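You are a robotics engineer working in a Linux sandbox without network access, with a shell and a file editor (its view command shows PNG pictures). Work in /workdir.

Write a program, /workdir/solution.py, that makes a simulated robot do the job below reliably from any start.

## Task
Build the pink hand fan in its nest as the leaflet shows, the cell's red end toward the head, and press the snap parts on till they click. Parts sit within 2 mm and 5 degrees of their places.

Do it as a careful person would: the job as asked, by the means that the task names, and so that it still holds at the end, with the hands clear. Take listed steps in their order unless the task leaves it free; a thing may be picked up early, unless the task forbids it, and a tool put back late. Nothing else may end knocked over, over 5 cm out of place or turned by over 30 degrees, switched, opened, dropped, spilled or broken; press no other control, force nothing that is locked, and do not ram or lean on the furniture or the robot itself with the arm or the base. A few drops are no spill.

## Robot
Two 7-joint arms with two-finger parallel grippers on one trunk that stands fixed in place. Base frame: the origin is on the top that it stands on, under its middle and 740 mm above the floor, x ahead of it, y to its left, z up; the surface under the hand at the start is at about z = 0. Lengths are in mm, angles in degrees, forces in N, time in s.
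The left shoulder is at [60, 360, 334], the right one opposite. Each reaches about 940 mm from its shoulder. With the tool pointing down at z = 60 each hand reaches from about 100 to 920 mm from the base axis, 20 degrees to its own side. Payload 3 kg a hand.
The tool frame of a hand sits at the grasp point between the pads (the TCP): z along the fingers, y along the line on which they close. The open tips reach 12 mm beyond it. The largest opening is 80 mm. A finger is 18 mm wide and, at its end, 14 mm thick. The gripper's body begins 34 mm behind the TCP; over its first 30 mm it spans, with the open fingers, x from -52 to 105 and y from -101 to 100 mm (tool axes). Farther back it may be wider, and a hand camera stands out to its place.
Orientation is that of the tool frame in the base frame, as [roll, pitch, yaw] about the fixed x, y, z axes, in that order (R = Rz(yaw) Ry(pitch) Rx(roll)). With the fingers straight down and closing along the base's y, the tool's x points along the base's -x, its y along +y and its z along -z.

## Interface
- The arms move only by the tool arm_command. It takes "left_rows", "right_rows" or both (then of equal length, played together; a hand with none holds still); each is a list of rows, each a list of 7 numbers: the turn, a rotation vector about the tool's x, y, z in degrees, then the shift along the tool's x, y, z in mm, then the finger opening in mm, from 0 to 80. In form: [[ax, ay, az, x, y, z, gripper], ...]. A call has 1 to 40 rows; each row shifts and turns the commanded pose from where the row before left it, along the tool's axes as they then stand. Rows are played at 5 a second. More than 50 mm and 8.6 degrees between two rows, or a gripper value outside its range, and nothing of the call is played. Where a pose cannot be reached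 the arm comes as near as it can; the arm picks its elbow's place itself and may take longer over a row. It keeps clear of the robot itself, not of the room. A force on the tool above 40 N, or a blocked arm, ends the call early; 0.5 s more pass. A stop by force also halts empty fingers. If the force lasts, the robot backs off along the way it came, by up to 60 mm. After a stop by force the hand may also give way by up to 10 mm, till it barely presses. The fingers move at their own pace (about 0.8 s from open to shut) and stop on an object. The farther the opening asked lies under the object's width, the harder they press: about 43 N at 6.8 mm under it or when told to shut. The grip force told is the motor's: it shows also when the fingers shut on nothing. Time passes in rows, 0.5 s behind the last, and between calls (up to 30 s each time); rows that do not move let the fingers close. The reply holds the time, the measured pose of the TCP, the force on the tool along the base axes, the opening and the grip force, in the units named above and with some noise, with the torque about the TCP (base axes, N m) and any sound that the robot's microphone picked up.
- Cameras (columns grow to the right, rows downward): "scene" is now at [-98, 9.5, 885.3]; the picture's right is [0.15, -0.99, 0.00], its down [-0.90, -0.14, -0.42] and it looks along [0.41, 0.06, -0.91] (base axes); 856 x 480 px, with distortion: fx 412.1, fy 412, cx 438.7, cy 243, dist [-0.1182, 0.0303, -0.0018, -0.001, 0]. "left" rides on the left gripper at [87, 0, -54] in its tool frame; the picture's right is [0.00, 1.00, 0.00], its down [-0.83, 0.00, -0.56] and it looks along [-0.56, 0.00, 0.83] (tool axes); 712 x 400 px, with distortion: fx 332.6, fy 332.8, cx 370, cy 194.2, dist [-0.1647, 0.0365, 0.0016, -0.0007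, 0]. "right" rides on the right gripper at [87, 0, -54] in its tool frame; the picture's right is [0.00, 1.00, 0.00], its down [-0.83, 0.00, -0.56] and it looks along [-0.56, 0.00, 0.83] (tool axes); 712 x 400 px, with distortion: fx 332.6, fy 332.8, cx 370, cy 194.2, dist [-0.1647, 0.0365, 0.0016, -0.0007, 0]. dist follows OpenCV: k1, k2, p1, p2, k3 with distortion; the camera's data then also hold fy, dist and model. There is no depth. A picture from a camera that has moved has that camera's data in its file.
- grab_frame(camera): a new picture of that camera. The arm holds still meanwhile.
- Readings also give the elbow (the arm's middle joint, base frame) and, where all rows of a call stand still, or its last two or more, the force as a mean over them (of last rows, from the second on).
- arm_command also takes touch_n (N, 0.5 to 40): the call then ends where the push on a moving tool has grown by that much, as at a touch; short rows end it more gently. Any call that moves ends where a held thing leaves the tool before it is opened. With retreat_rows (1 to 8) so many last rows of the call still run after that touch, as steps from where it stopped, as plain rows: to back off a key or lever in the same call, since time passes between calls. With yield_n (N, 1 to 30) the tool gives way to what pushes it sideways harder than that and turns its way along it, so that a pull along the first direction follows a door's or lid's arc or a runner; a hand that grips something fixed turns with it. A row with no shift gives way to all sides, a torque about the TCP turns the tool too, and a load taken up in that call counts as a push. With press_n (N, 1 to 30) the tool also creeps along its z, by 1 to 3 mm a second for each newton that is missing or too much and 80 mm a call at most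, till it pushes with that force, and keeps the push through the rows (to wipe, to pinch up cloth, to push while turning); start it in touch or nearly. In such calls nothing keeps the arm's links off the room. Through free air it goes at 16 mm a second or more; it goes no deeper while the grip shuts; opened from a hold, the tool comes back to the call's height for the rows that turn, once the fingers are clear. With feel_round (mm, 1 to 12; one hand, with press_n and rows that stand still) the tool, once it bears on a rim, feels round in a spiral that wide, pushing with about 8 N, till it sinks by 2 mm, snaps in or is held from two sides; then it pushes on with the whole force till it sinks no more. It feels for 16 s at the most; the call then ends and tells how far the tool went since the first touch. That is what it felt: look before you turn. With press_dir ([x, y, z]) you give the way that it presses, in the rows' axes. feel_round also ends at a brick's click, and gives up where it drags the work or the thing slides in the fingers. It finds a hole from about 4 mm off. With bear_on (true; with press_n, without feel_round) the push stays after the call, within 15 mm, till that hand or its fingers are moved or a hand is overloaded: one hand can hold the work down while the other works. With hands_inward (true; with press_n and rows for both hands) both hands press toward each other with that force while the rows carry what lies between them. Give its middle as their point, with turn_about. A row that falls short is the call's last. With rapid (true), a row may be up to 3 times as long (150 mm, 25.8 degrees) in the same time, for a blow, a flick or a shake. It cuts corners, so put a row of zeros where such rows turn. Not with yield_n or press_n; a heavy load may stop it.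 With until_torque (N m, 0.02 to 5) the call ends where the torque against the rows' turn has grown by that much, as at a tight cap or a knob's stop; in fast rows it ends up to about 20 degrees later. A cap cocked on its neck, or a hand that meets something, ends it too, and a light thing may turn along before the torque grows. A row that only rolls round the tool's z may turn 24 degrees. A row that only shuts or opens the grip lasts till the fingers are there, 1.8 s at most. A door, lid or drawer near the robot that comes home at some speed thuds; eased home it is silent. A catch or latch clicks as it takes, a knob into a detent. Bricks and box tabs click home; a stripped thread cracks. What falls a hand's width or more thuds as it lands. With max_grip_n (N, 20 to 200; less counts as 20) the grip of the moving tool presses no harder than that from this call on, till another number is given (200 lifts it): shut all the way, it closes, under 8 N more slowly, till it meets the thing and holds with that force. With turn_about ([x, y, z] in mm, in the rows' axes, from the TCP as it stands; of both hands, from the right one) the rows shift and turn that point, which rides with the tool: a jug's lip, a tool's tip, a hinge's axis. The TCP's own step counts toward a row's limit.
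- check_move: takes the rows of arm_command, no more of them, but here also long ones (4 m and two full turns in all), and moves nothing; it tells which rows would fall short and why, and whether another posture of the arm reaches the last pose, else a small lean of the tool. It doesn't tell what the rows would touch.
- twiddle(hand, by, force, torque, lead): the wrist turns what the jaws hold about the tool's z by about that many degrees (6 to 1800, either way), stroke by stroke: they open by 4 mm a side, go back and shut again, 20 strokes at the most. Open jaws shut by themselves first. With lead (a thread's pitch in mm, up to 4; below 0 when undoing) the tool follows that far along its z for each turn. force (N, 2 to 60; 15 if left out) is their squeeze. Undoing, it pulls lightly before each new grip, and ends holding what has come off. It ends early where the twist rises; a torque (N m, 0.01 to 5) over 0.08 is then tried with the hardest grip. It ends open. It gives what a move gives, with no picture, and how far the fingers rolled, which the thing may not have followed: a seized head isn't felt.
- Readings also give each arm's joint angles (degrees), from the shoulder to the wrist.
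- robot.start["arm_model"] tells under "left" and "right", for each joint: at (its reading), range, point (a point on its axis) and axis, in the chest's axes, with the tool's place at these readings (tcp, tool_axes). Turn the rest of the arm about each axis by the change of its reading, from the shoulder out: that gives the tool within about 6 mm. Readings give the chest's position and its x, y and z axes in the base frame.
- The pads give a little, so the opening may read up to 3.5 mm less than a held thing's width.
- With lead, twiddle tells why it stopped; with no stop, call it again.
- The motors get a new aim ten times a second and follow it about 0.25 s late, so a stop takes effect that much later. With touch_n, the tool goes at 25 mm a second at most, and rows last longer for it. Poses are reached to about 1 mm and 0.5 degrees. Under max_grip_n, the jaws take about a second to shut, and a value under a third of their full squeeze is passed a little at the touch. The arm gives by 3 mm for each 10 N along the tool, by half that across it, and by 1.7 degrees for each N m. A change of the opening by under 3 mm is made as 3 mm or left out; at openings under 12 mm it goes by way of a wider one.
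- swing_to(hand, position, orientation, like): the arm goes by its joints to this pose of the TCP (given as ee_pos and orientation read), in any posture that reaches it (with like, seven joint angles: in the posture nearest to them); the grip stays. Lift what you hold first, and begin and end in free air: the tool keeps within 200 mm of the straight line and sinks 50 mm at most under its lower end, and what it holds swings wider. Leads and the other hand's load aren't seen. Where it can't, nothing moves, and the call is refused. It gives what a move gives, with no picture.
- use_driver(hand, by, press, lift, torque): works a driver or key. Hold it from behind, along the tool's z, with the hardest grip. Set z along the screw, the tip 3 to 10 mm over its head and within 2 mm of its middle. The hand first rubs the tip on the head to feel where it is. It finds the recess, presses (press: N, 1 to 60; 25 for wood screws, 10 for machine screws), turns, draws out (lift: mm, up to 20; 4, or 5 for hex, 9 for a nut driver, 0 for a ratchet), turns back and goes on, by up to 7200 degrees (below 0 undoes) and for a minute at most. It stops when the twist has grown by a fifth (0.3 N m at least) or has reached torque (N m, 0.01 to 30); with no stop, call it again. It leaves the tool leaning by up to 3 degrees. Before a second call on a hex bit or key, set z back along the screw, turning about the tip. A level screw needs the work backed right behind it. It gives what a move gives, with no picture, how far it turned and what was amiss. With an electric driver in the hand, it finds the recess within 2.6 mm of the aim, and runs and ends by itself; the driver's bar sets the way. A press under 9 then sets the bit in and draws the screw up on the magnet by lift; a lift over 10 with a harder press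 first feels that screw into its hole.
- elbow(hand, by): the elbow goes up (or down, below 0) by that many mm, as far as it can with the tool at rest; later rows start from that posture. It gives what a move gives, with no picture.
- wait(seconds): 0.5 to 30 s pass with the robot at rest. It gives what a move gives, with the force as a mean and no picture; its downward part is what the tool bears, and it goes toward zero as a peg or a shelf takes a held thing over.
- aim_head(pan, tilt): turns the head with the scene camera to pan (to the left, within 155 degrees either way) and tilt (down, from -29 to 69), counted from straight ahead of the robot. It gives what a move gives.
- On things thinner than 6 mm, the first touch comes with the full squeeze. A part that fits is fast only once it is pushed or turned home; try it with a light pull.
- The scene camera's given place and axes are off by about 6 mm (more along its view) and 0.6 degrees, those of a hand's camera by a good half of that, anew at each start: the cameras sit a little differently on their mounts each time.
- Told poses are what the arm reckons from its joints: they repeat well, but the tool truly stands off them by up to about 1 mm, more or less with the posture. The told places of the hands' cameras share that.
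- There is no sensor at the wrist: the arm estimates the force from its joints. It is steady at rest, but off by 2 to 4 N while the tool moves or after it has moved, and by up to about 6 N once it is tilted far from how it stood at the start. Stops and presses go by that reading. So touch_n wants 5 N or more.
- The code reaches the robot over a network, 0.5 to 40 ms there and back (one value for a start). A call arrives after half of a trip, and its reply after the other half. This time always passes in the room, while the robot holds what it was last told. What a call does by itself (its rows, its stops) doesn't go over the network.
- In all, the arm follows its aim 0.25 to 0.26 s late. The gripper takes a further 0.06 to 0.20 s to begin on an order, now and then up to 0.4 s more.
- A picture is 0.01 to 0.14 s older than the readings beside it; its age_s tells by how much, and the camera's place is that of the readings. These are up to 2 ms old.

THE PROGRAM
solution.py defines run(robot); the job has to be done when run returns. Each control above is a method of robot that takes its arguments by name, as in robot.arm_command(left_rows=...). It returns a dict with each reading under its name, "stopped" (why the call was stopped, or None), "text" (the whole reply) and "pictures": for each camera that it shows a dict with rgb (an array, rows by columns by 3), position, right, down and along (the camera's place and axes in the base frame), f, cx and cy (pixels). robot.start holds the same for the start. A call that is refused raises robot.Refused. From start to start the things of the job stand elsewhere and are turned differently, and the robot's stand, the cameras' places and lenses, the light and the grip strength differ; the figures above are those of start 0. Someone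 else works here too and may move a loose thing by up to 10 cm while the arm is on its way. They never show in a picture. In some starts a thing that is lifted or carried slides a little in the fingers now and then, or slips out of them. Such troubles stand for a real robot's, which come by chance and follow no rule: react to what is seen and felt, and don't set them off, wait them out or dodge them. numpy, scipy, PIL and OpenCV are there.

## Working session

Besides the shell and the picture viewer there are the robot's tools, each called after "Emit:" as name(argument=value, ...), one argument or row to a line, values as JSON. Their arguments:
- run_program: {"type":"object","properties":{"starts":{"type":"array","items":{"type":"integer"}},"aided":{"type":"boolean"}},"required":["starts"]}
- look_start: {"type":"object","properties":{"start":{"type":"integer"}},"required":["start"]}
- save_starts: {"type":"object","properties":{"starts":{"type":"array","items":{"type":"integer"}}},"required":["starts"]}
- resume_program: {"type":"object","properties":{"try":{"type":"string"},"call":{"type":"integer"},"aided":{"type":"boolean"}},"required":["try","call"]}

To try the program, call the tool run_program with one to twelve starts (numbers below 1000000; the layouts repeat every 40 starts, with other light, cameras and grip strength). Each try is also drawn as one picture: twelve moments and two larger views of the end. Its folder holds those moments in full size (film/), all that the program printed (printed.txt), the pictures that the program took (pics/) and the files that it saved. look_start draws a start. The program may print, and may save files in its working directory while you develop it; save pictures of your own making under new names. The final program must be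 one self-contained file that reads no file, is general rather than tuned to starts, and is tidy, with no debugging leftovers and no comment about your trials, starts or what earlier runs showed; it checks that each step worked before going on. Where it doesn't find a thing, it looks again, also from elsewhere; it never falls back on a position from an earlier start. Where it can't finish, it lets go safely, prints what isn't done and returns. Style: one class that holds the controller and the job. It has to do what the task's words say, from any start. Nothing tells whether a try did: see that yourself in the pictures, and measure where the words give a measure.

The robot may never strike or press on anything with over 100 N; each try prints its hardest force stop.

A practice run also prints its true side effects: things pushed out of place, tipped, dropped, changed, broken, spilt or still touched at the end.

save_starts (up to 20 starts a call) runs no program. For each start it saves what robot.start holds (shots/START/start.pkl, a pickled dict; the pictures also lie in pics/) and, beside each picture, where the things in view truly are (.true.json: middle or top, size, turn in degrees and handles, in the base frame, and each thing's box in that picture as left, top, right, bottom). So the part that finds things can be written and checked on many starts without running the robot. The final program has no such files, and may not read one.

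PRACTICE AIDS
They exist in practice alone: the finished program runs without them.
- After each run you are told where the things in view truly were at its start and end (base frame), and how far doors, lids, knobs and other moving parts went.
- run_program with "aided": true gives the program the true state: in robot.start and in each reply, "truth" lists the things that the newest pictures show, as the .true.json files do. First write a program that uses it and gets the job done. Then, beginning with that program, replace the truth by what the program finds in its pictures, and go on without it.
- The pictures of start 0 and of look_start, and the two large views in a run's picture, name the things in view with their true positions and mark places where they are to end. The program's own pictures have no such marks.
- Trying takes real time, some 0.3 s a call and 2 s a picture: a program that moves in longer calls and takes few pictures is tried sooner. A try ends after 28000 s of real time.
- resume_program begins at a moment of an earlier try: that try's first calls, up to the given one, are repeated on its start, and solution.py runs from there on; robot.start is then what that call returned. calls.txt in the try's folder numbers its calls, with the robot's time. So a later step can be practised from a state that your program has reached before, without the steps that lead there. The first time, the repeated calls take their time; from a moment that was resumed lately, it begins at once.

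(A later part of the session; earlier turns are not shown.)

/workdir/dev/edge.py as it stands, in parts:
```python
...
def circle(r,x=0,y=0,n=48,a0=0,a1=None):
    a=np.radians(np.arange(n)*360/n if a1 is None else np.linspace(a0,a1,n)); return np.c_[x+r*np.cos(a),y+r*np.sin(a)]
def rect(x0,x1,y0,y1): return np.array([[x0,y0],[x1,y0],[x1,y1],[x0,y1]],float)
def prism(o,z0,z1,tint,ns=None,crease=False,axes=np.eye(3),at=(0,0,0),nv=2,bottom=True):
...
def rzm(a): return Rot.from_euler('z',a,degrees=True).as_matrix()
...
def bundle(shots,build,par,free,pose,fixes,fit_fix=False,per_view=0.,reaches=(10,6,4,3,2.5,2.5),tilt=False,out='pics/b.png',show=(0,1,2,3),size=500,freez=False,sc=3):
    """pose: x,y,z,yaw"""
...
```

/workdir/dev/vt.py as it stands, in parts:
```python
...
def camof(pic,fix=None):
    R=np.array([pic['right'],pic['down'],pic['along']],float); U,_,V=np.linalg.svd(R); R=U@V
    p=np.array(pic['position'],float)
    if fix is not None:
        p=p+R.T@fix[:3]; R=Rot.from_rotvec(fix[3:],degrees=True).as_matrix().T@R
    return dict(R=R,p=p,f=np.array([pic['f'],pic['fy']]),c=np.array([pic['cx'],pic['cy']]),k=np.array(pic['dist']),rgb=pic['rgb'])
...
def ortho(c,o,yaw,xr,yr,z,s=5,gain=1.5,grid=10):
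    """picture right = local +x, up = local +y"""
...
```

View /workdir/pics/b.png

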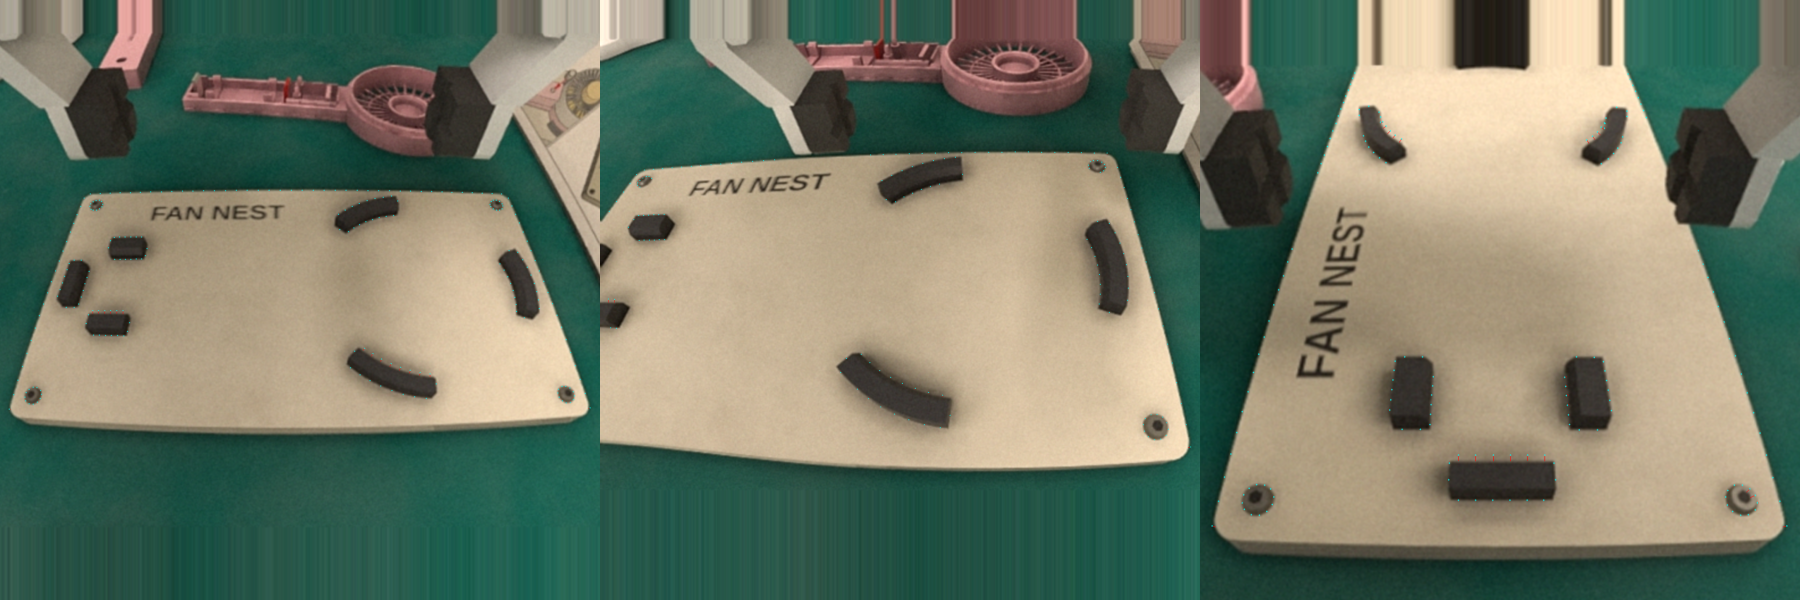

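```bash
cd /workdir
cat > dev/f_parts.py <<'EOF'
import sys; sys.path.insert(0,'dev')
from edge import *
from f_nest import nest
S=pickle.load(open('runs/007_start37/shots.pkl','rb'))
par,pose,fx=pickle.load(open('dev/nest37.pkl','rb'))
T=lambda n:[s for s in S if s['tag']==n]
pose[2]=0
par,pose,fx=bundle(T('nest'),nest,par,[],pose,fx,True,0.4,(3,2.5),out=None)
pickle.dump(fx,open('dev/fx37.pkl','wb'))
ims=[]
def go(n,f,par,pose,sh=None,show=(0,2),**k):
    print('--',n); sh=sh or T(n)
    _,pose,_=bundle(sh,f,par,[],pose,fx,False,0,(6,4),out=None)
    r=bundle(sh,f,par,list(par),pose,fx,False,.3,(5,4,3,2.5,2.5),out='pics/t.png',show=show,size=400,sc=4,**k); ims.append(cv2.imread('pics/t.png')); return r
go('push button',lambda p:[prism(circle(p['r'],n=36),0,p['h'],'light',crease=True,nv=2)],dict(r=7.5,h=9),[436,-102,0,0])
go('guard badge',lambda p:[prism(circle(p['r']),0,p['h'],'yellow',crease=True)],dict(r=18,h=10),[463,-190,0,0])
go('small fan motor',lambda p:[prism(circle(p['r']),p['h']-1,p['h'],'pale',nv=0),prism(circle(p['r1']),p['h']+.01,p['h']+.02,'dark',nv=0),prism(circle(p['r2']),p['h']+.03,p['h']+.04,'light',nv=0),prism(circle(p['r3'],n=24),p['h']+.05,p['h3'],'yellow',nv=0),prism(circle(1.5,n=12),p['h3'],25,None)],dict(r=12,h=14,r1=10.5,r2=7.3,r3=4,h3=17),[382,-161,0,0])
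go('guard',lambda p:[prism(circle(p['r'],n=72),0,p['h'],'light',crease=True),prism(circle(p['rb']),p['hb0'],p['hb'],'pale',crease=True,nv=0,bottom=False)],dict(r=48,h=23,rb=14,hb0=24,hb=32),[503,417,0,0])
go('six-bladed rotor',lambda p:[prism(circle(p['r']),0,p['h'],'yellow',crease=True,nv=0,bottom=False)],dict(r=12,h=14),[558,-292,0,0])
def board(p):
    return [prism(rect(p['x0'],p['x1'],-p['w'],p['w']),0,p['t'],'green',[12,10],nv=0),prism(rect(-p['s'],p['s'],-p['s'],p['s']),p['t'],p['hs'],'black',[5],nv=1),prism(circle(p['r'],n=16),p['hs'],p['h'],'light',nv=3,bottom=False),
      prism(rect(p['c0'],p['c1'],-p['cw'],p['cw']),p['t'],p['t']+1,'black',[3],nv=0)]+[prism(circle(p['hr'],p['hx'],g*p['hy'],12),p['t']+.01,p['t']+.02,'dark',nv=0) for g in (1,-1)]
go('switch board',board,dict(x0=-20,x1=12,w=12,t=1.6,s=6,hs=9,r=3,h=20,c0=-18,c1=-12,cw=3,hr=2,hx=-15,hy=7.5),[385.7,-360.4,0,-20],T('switch board')[:2],show=(0,1))
cv2.imwrite('pics/b.png',np.vstack([np.hstack(ims[i:i+2]) for i in (0,2,4)]))
EOF
time python3 dev/f_parts.py 2>&1 | sed 's/ fix {.*}//' 
```

```text
par {} 
pose [413.14  29.73   0.    -0.1 ] med 0.094 n 3621
dv [-0.64 -0.12  0.06] [-0.18 -0.17 -0.19] [ 0.01 -0.18 -0.06] [ 0.07  0.32 -0.02] [-0.    0.28 -0.08] [ 0.17  0.05 -0.13] [-0.37  0.02 -0.04] [-0.32  0.19 -0.04] [-0.19  0.24  0.  ] [-0.17  0.69  0.05] [-0.32 -0.34  0.04] [-0.24 -0.07 -0.2 ] [-0.11  0.47 -0.38] [ 0.53 -1.31 -0.1 ] [ 0.42 -0.17 -0.21] [ 0.49 -0.2   0.12] [0.85 0.29 0.1 ]
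-- push button
par {} 
pose [ 435.77 -102.43    0.      9.84] med 0.621 n 224
par {'r': 7.28, 'h': 8.84} 
pose [ 435.75 -102.35    0.      9.03] med 0.173 n 224
dv [-0.15  0.08 -0.15] [ 0.26 -0.17 -0.1 ] [ 0.11  0.25 -0.07] [-0.22 -0.15 -0.15]
-- guard badge
par {} 
pose [ 462.98 -190.45    0.      0.29] med 0.612 n 281
par {'r': 17.14, 'h': 11.05} 
pose [ 462.87 -190.54    0.     -2.54] med 0.141 n 285
dv [-0.44  0.01 -0.31] [ 0.46 -0.29 -0.34] [0.15 0.59 0.42] [-0.18 -0.32 -0.85]
-- small fan motor
par {} 
pose [ 381.75 -160.47    0.     -3.33] med 0.333 n 596
par {'r': 11.49, 'h': 13.71, 'r1': 9.97, 'r2': 7.04, 'r3': 3.91, 'h3': 17.04} 
pose [ 381.86 -160.34    0.     -3.33] med 0.088 n 588
dv [ 0.06 -0.22 -0.04] [-0.15 -0.04 -0.07] [-0.07  0.26  0.19] [ 0.16 -0.01 -0.08]
-- guard
par {} 
pose [504.2  416.22   0.    -6.43] med 0.723 n 571
par {'r': 48.25, 'h': 22.75, 'rb': 13.88, 'hb0': 24.0, 'hb': 31.65} 
pose [504.31 416.17   0.    -1.28] med 0.177 n 578
dv [ 0.13 -0.65 -0.15] [0.08 0.29 0.03] [ 0.02  0.41 -0.35] [-0.22 -0.04  0.38]
-- six-bladed rotor
par {} 
pose [ 557.3  -292.57    0.    -78.11] med 22.16 n 207
par {'r': 12.57, 'h': 13.69} 
pose [ 557.58 -292.28    0.    -78.11] med 0.298 n 208
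dv [ 0.22 -0.29 -0.24] [-0.14  0.16 -0.31] [-0.09  0.05  0.87] [ 0.01  0.07 -0.33]
-- switch board
par {} 
pose [ 385.78 -360.48    0.    -20.2 ] med 0.205 n 225
par {'x0': -19.98, 'x1': 12.01, 'w': 12.03, 't': 1.42, 's': 5.92, 'hs': 9.11, 'r': 3.07, 'h': 18.54, 'c0': -18.08, 'c1': -12.43, 'cw': 3.0, 'hr': 1.86, 'hx': -15.05, 'hy': 7.5} 
pose [ 385.84 -360.47    0.    -20.19] med 0.09 n 239
dv [-0.   -0.05 -0.03] [0.   0.05 0.08]
real	0m6.784s
user	0m8.292s
sys	0m0.261s
```

View /workdir/pics/b.png

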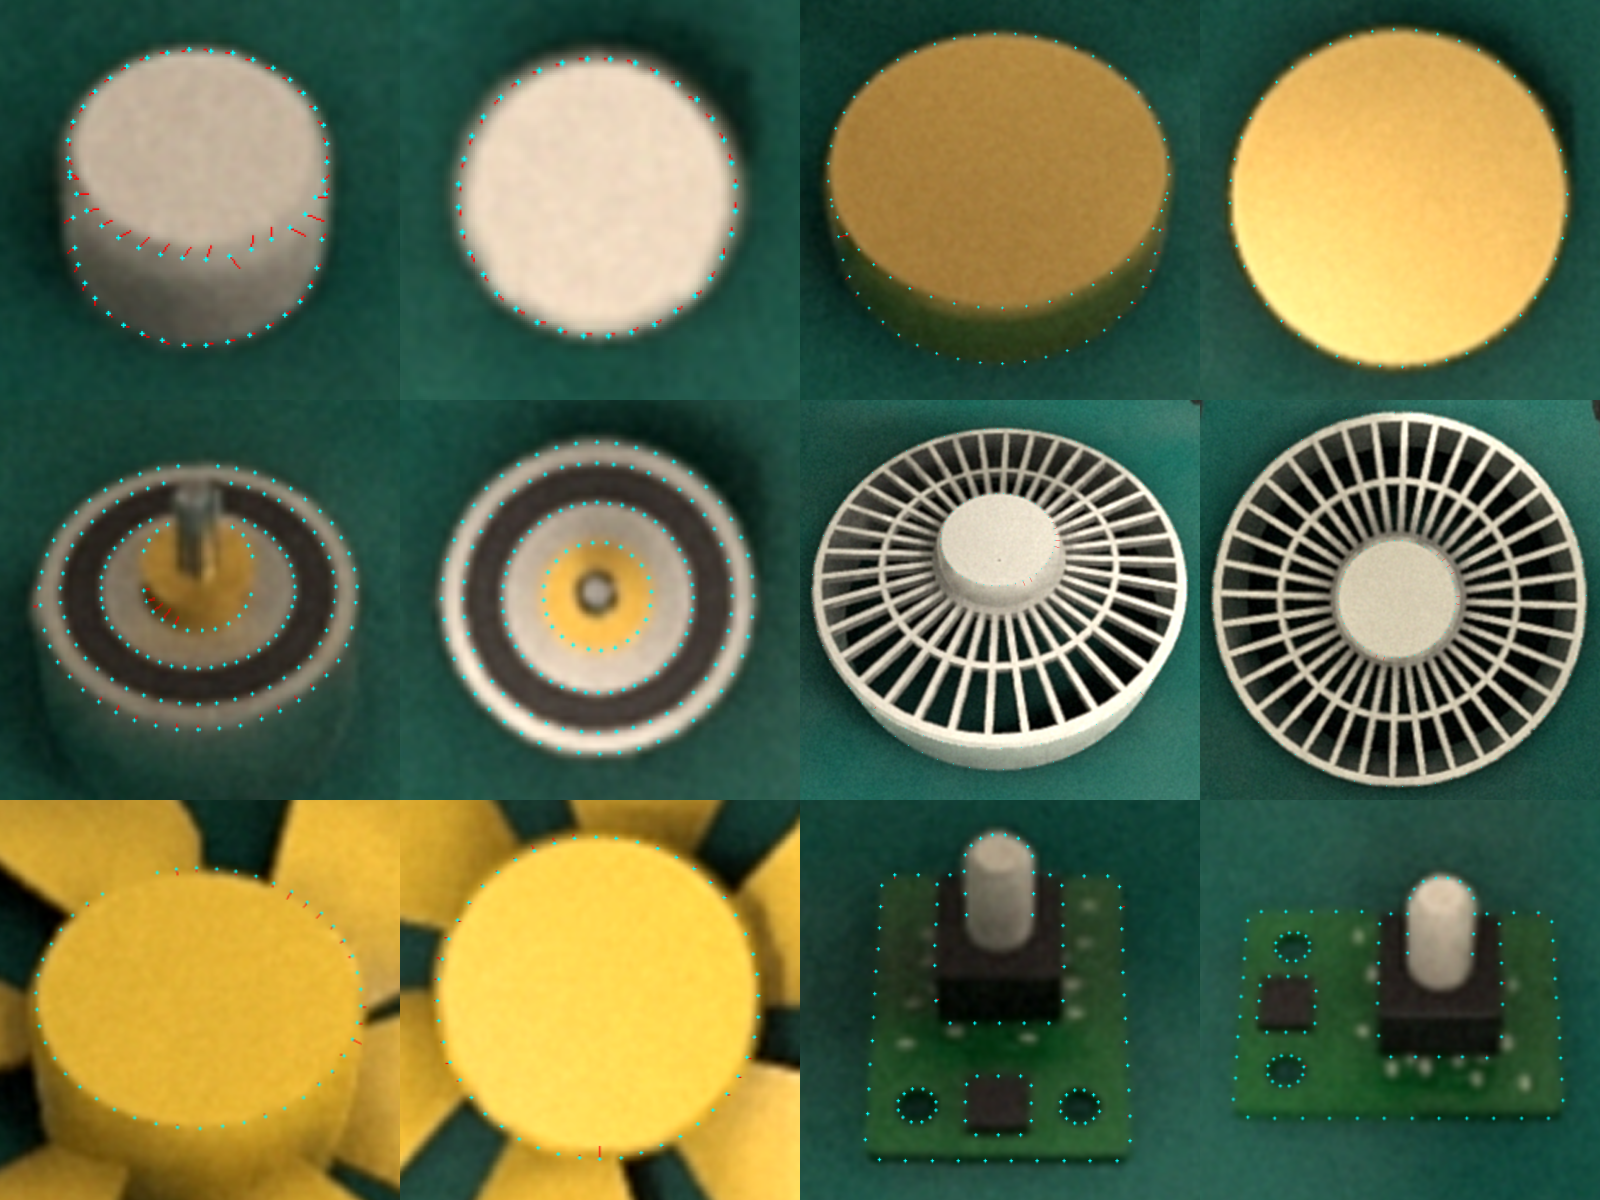

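```bash
cd /workdir
cat > dev/f_parts2.py <<'EOF'
import sys; sys.path.insert(0,'dev')
from edge import *
from f_nest import nest
S=pickle.load(open('runs/007_start37/shots.pkl','rb'))
fx=pickle.load(open('dev/fx37.pkl','rb'))
T=lambda n:[s for s in S if s['tag']==n]
def back(p):
    return [prism(circle(p['r'],n=72),0,p['h'],'pink'),prism(circle(p['rl'],n=72),p['h'],p['hl'],'pink',bottom=False,nv=0),prism(rect(p['x0'],-44,-p['w'],p['w']),0,p['hh'],'pink',[30,8],nv=0)]
par,pose,_=bundle(T('back'),back,dict(r=48,h=16,rl=46,hl=20,x0=-168,w=17,hh=8),[],[438.4,192.6,0,-8],fx,False,0,(8,4),out=None)
par,pose,_=bundle(T('back'),back,par,list(par),pose,fx,False,.3,(4,3,2.5,2.5),out=None)
R=rzm(pose[3]); sh=T('back')
# per-view refit so that details can be triangulated
cams=[]
import io,contextlib
for s in sh:
    with contextlib.redirect_stdout(io.StringIO()):
        _,ps,_=bundle([s],back,par,[],pose,fx,False,0,(3,2.5),out=None)
    c=camof(s['pic'],fx['left']); Rs=rzm(ps[3]); c['p']=Rs.T@(c['p']-ps[:3]); c['R']=c['R']@Rs; cams.append(c)
pickle.dump(cams,open('dev/backcams.pkl','wb'))
def red(p): return [prism(rect(p['x0'],p['x1'],-p['w'],p['w']),8,p['h'],'red',[2,6],nv=3,bottom=False)]
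bundle(sh[4:],red,dict(x0=-92,x1=-89.5,w=6,h=18),['x0','x1','w','h'],pose,fx,False,0.1,(5,4,3),out=None)
a=ortho(cams[6],[0,0],0,(-120,-40),(-20,20),14,10,1.6,5); b=ortho(cams[10],[0,0],0,(-175,-95),(-20,20),10,10,1.6,5)
c=ortho(cams[2],[0,0],0,(-55,25),(-20,20),8,10,1.6,5); d=ortho(cams[6],[0,0],0,(-120,-40),(-20,20),10,10,1.6,5)
def side(c,xr,y,s=10):
    c=dict(c); M=np.array([[1,0,0],[0,0,-1],[0,1,0.]]); c['p']=M.T@c['p']; c['R']=c['R']@M
    return ortho(c,[0,0],0,xr,(-5,25),-y,s,1.6,5)
e=side(cams[5],(-120,-40),7.5); f=side(cams[9],(-175,-95),17)
r=fx['right']; g=ortho(camof(S[27]['pic'],r),[557.6,-292.3],0,(-45,45),(-45,45),5,8.89,1.3,10)
h=ortho(camof(S[31]['pic'],r),[358,-249],81,(-45,45),(-45,45),9,8.89,1.5,10)
cv2.imwrite('pics/b.png',np.vstack([np.hstack([b,a]),np.hstack([c,d]),np.hstack([f,e]),np.hstack([g[:800,:800],h[:800,:800]])]))
EOF
time python3 dev/f_parts2.py 2>&1 | sed 's/ fix {.*}//' 
```

```text
par {} 
pose [438.63 192.02   0.    -8.33] med 1.242 n 1301
par {'r': 48.23, 'h': 13.93, 'rl': 46.0, 'hl': 20.0, 'x0': -168.32, 'w': 17.17, 'hh': 9.79} 
pose [438.94 191.75   0.    -8.39] med 0.115 n 1110
dv [-0.02 -0.37  0.06] [-0.07 -0.13 -0.17] [0.01 0.52 0.37] [-0.04  0.37 -0.08] [ 0.11 -0.53 -0.02] [-0.3  -0.01 -0.12] [-0.11  0.26  0.42] [ 0.16  0.2  -0.12] [ 0.31 -0.55 -0.16] [-0.05 -0.16 -0.12] [-0.03  0.07  0.15] [ 0.01  0.33 -0.24]
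par {'x0': -92.37, 'x1': -89.48, 'w': 5.96, 'h': 19.43} 
pose [438.52 191.28   0.    -8.67] med 0.275 n 148
dv [ 0.16 -0.27  0.09] [-0.18  0.06 -0.03] [-0.13  0.14  0.  ] [ 0.01  0.12 -0.06] [ 0.06 -0.24  0.07] [-0.01  0.   -0.01] [0.03 0.06 0.03] [ 0.07  0.13 -0.08]
real	0m3.474s
user	0m4.219s
sys	0m0.309s
```

View /workdir/pics/b.png

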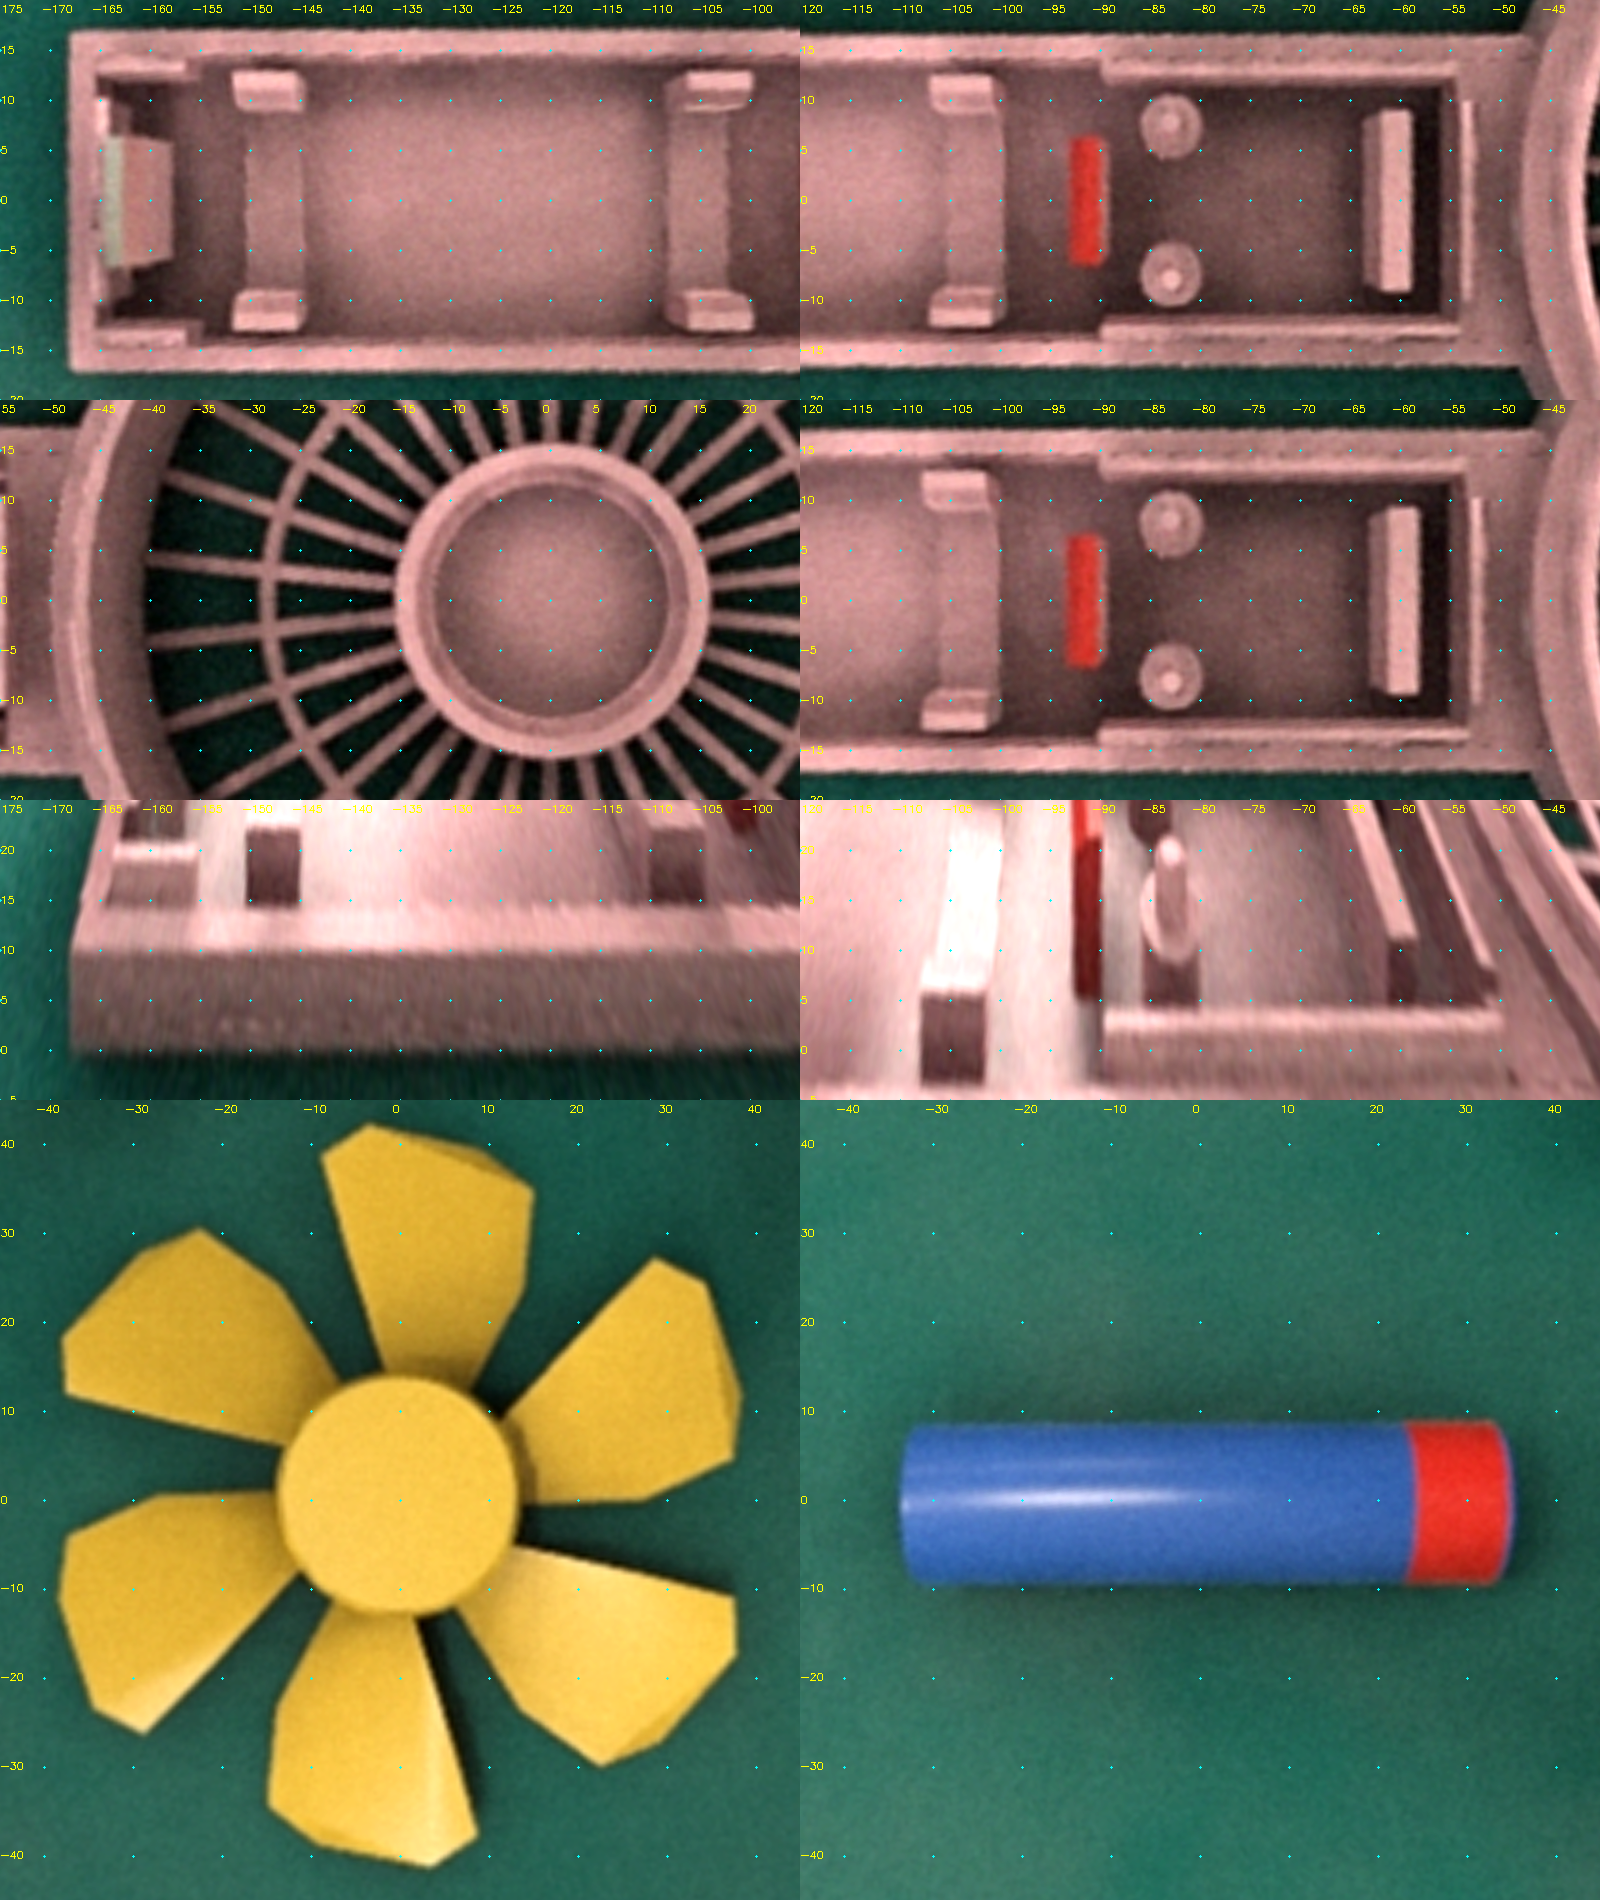

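```bash
cd /workdir
cat > dev/f_parts3.py <<'EOF'
import sys; sys.path.insert(0,'dev')
from edge import *
import json
S=pickle.load(open('runs/007_start37/shots.pkl','rb'))
fx=pickle.load(open('dev/fx37.pkl','rb'))
T=lambda n:[s for s in S if s['tag']==n]
V=np.array([(-1.5,13),(-8.7,38.7),(-3.5,42.2),(9.5,39),(15,34.7),(14,23.5),(7.5,11)])-[-.3,.7]
V=(V@rzm(82)[:2,:2])[::-1]; print(V)
def rotor(p):
    o=np.array([[p[f'x{i}'],p[f'y{i}']] for i in range(7)])
    m=[prism(circle(12.5),0,14,'yellow',crease=True,nv=0,bottom=False)]
    for k in range(6): m.append(prism(o,-.5,.5,'yellow',[4,3,1,3,1,6,1],nv=0,axes=(rzm(60*k)@Rot.from_euler('xy',[p['t'],p['u']],degrees=True).as_matrix()).T,at=(0,0,p['z'])))
    return m
par={'t':15,'z':5,'u':0}
for i in range(7): par[f'x{i}'],par[f'y{i}']=V[i]*[1,1.03]
par,pose,_=bundle(T('six-bladed rotor'),rotor,par,['t','z'],[557.6,-292.3,0,82],fx,False,0,(8,5,4),out=None)
par,pose,_=bundle(T('six-bladed rotor'),rotor,par,list(par),pose,fx,False,0.3,(4,3,3,2.5),out='pics/t.png',show=(0,2,3),size=460)
ims=[]
for s in (0,27):
    d=pickle.load(open(f'shots/{s}/start.pkl','rb'))
    ims.append(ortho(camof(d['pictures']['scene']),[0,0],-90,(-1100 if s else -850,500 if s else 750),(-150,850),0,.43,1.3,100))
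a=np.hstack(ims); t=cv2.imread('pics/t.png')
cv2.imwrite('pics/b.png',np.vstack([t[:,:a.shape[1]],a]))
EOF
time python3 dev/f_parts3.py 2>&1 | sed 's/ fix {.*}//' 
```

```text
[[ 11.29  -6.29]
 [ 24.57 -10.99]
 [ 35.8  -10.42]
 [ 39.29  -4.37]
 [ 40.65   8.94]
 [ 36.46  13.61]
 [ 12.01   2.9 ]]
par {'t': 16.34, 'z': 3.89} 
pose [ 557.55 -292.32    0.     82.64] med 0.711 n 507
par {'t': 17.2, 'z': 3.73, 'u': -0.86, 'x0': 9.71, 'y0': -5.62, 'x1': 24.01, 'y1': -11.63, 'x2': 49.33, 'y2': -16.11, 'x3': 37.22, 'y3': -5.7, 'x4': 38.67, 'y4': 13.89, 'x5': 46.93, 'y5': 15.68, 'x6': 15.03, 'y6': 6.5} 
pose [ 557.57 -292.23    0.     84.31] med 0.473 n 493
dv [-0.04 -0.23 -0.27] [ 0.07 -0.03 -0.14] [-0.04  0.33  0.26] [ 0.01 -0.06 -0.44]
real	0m2.304s
user	0m2.526s
sys	0m0.228s
```

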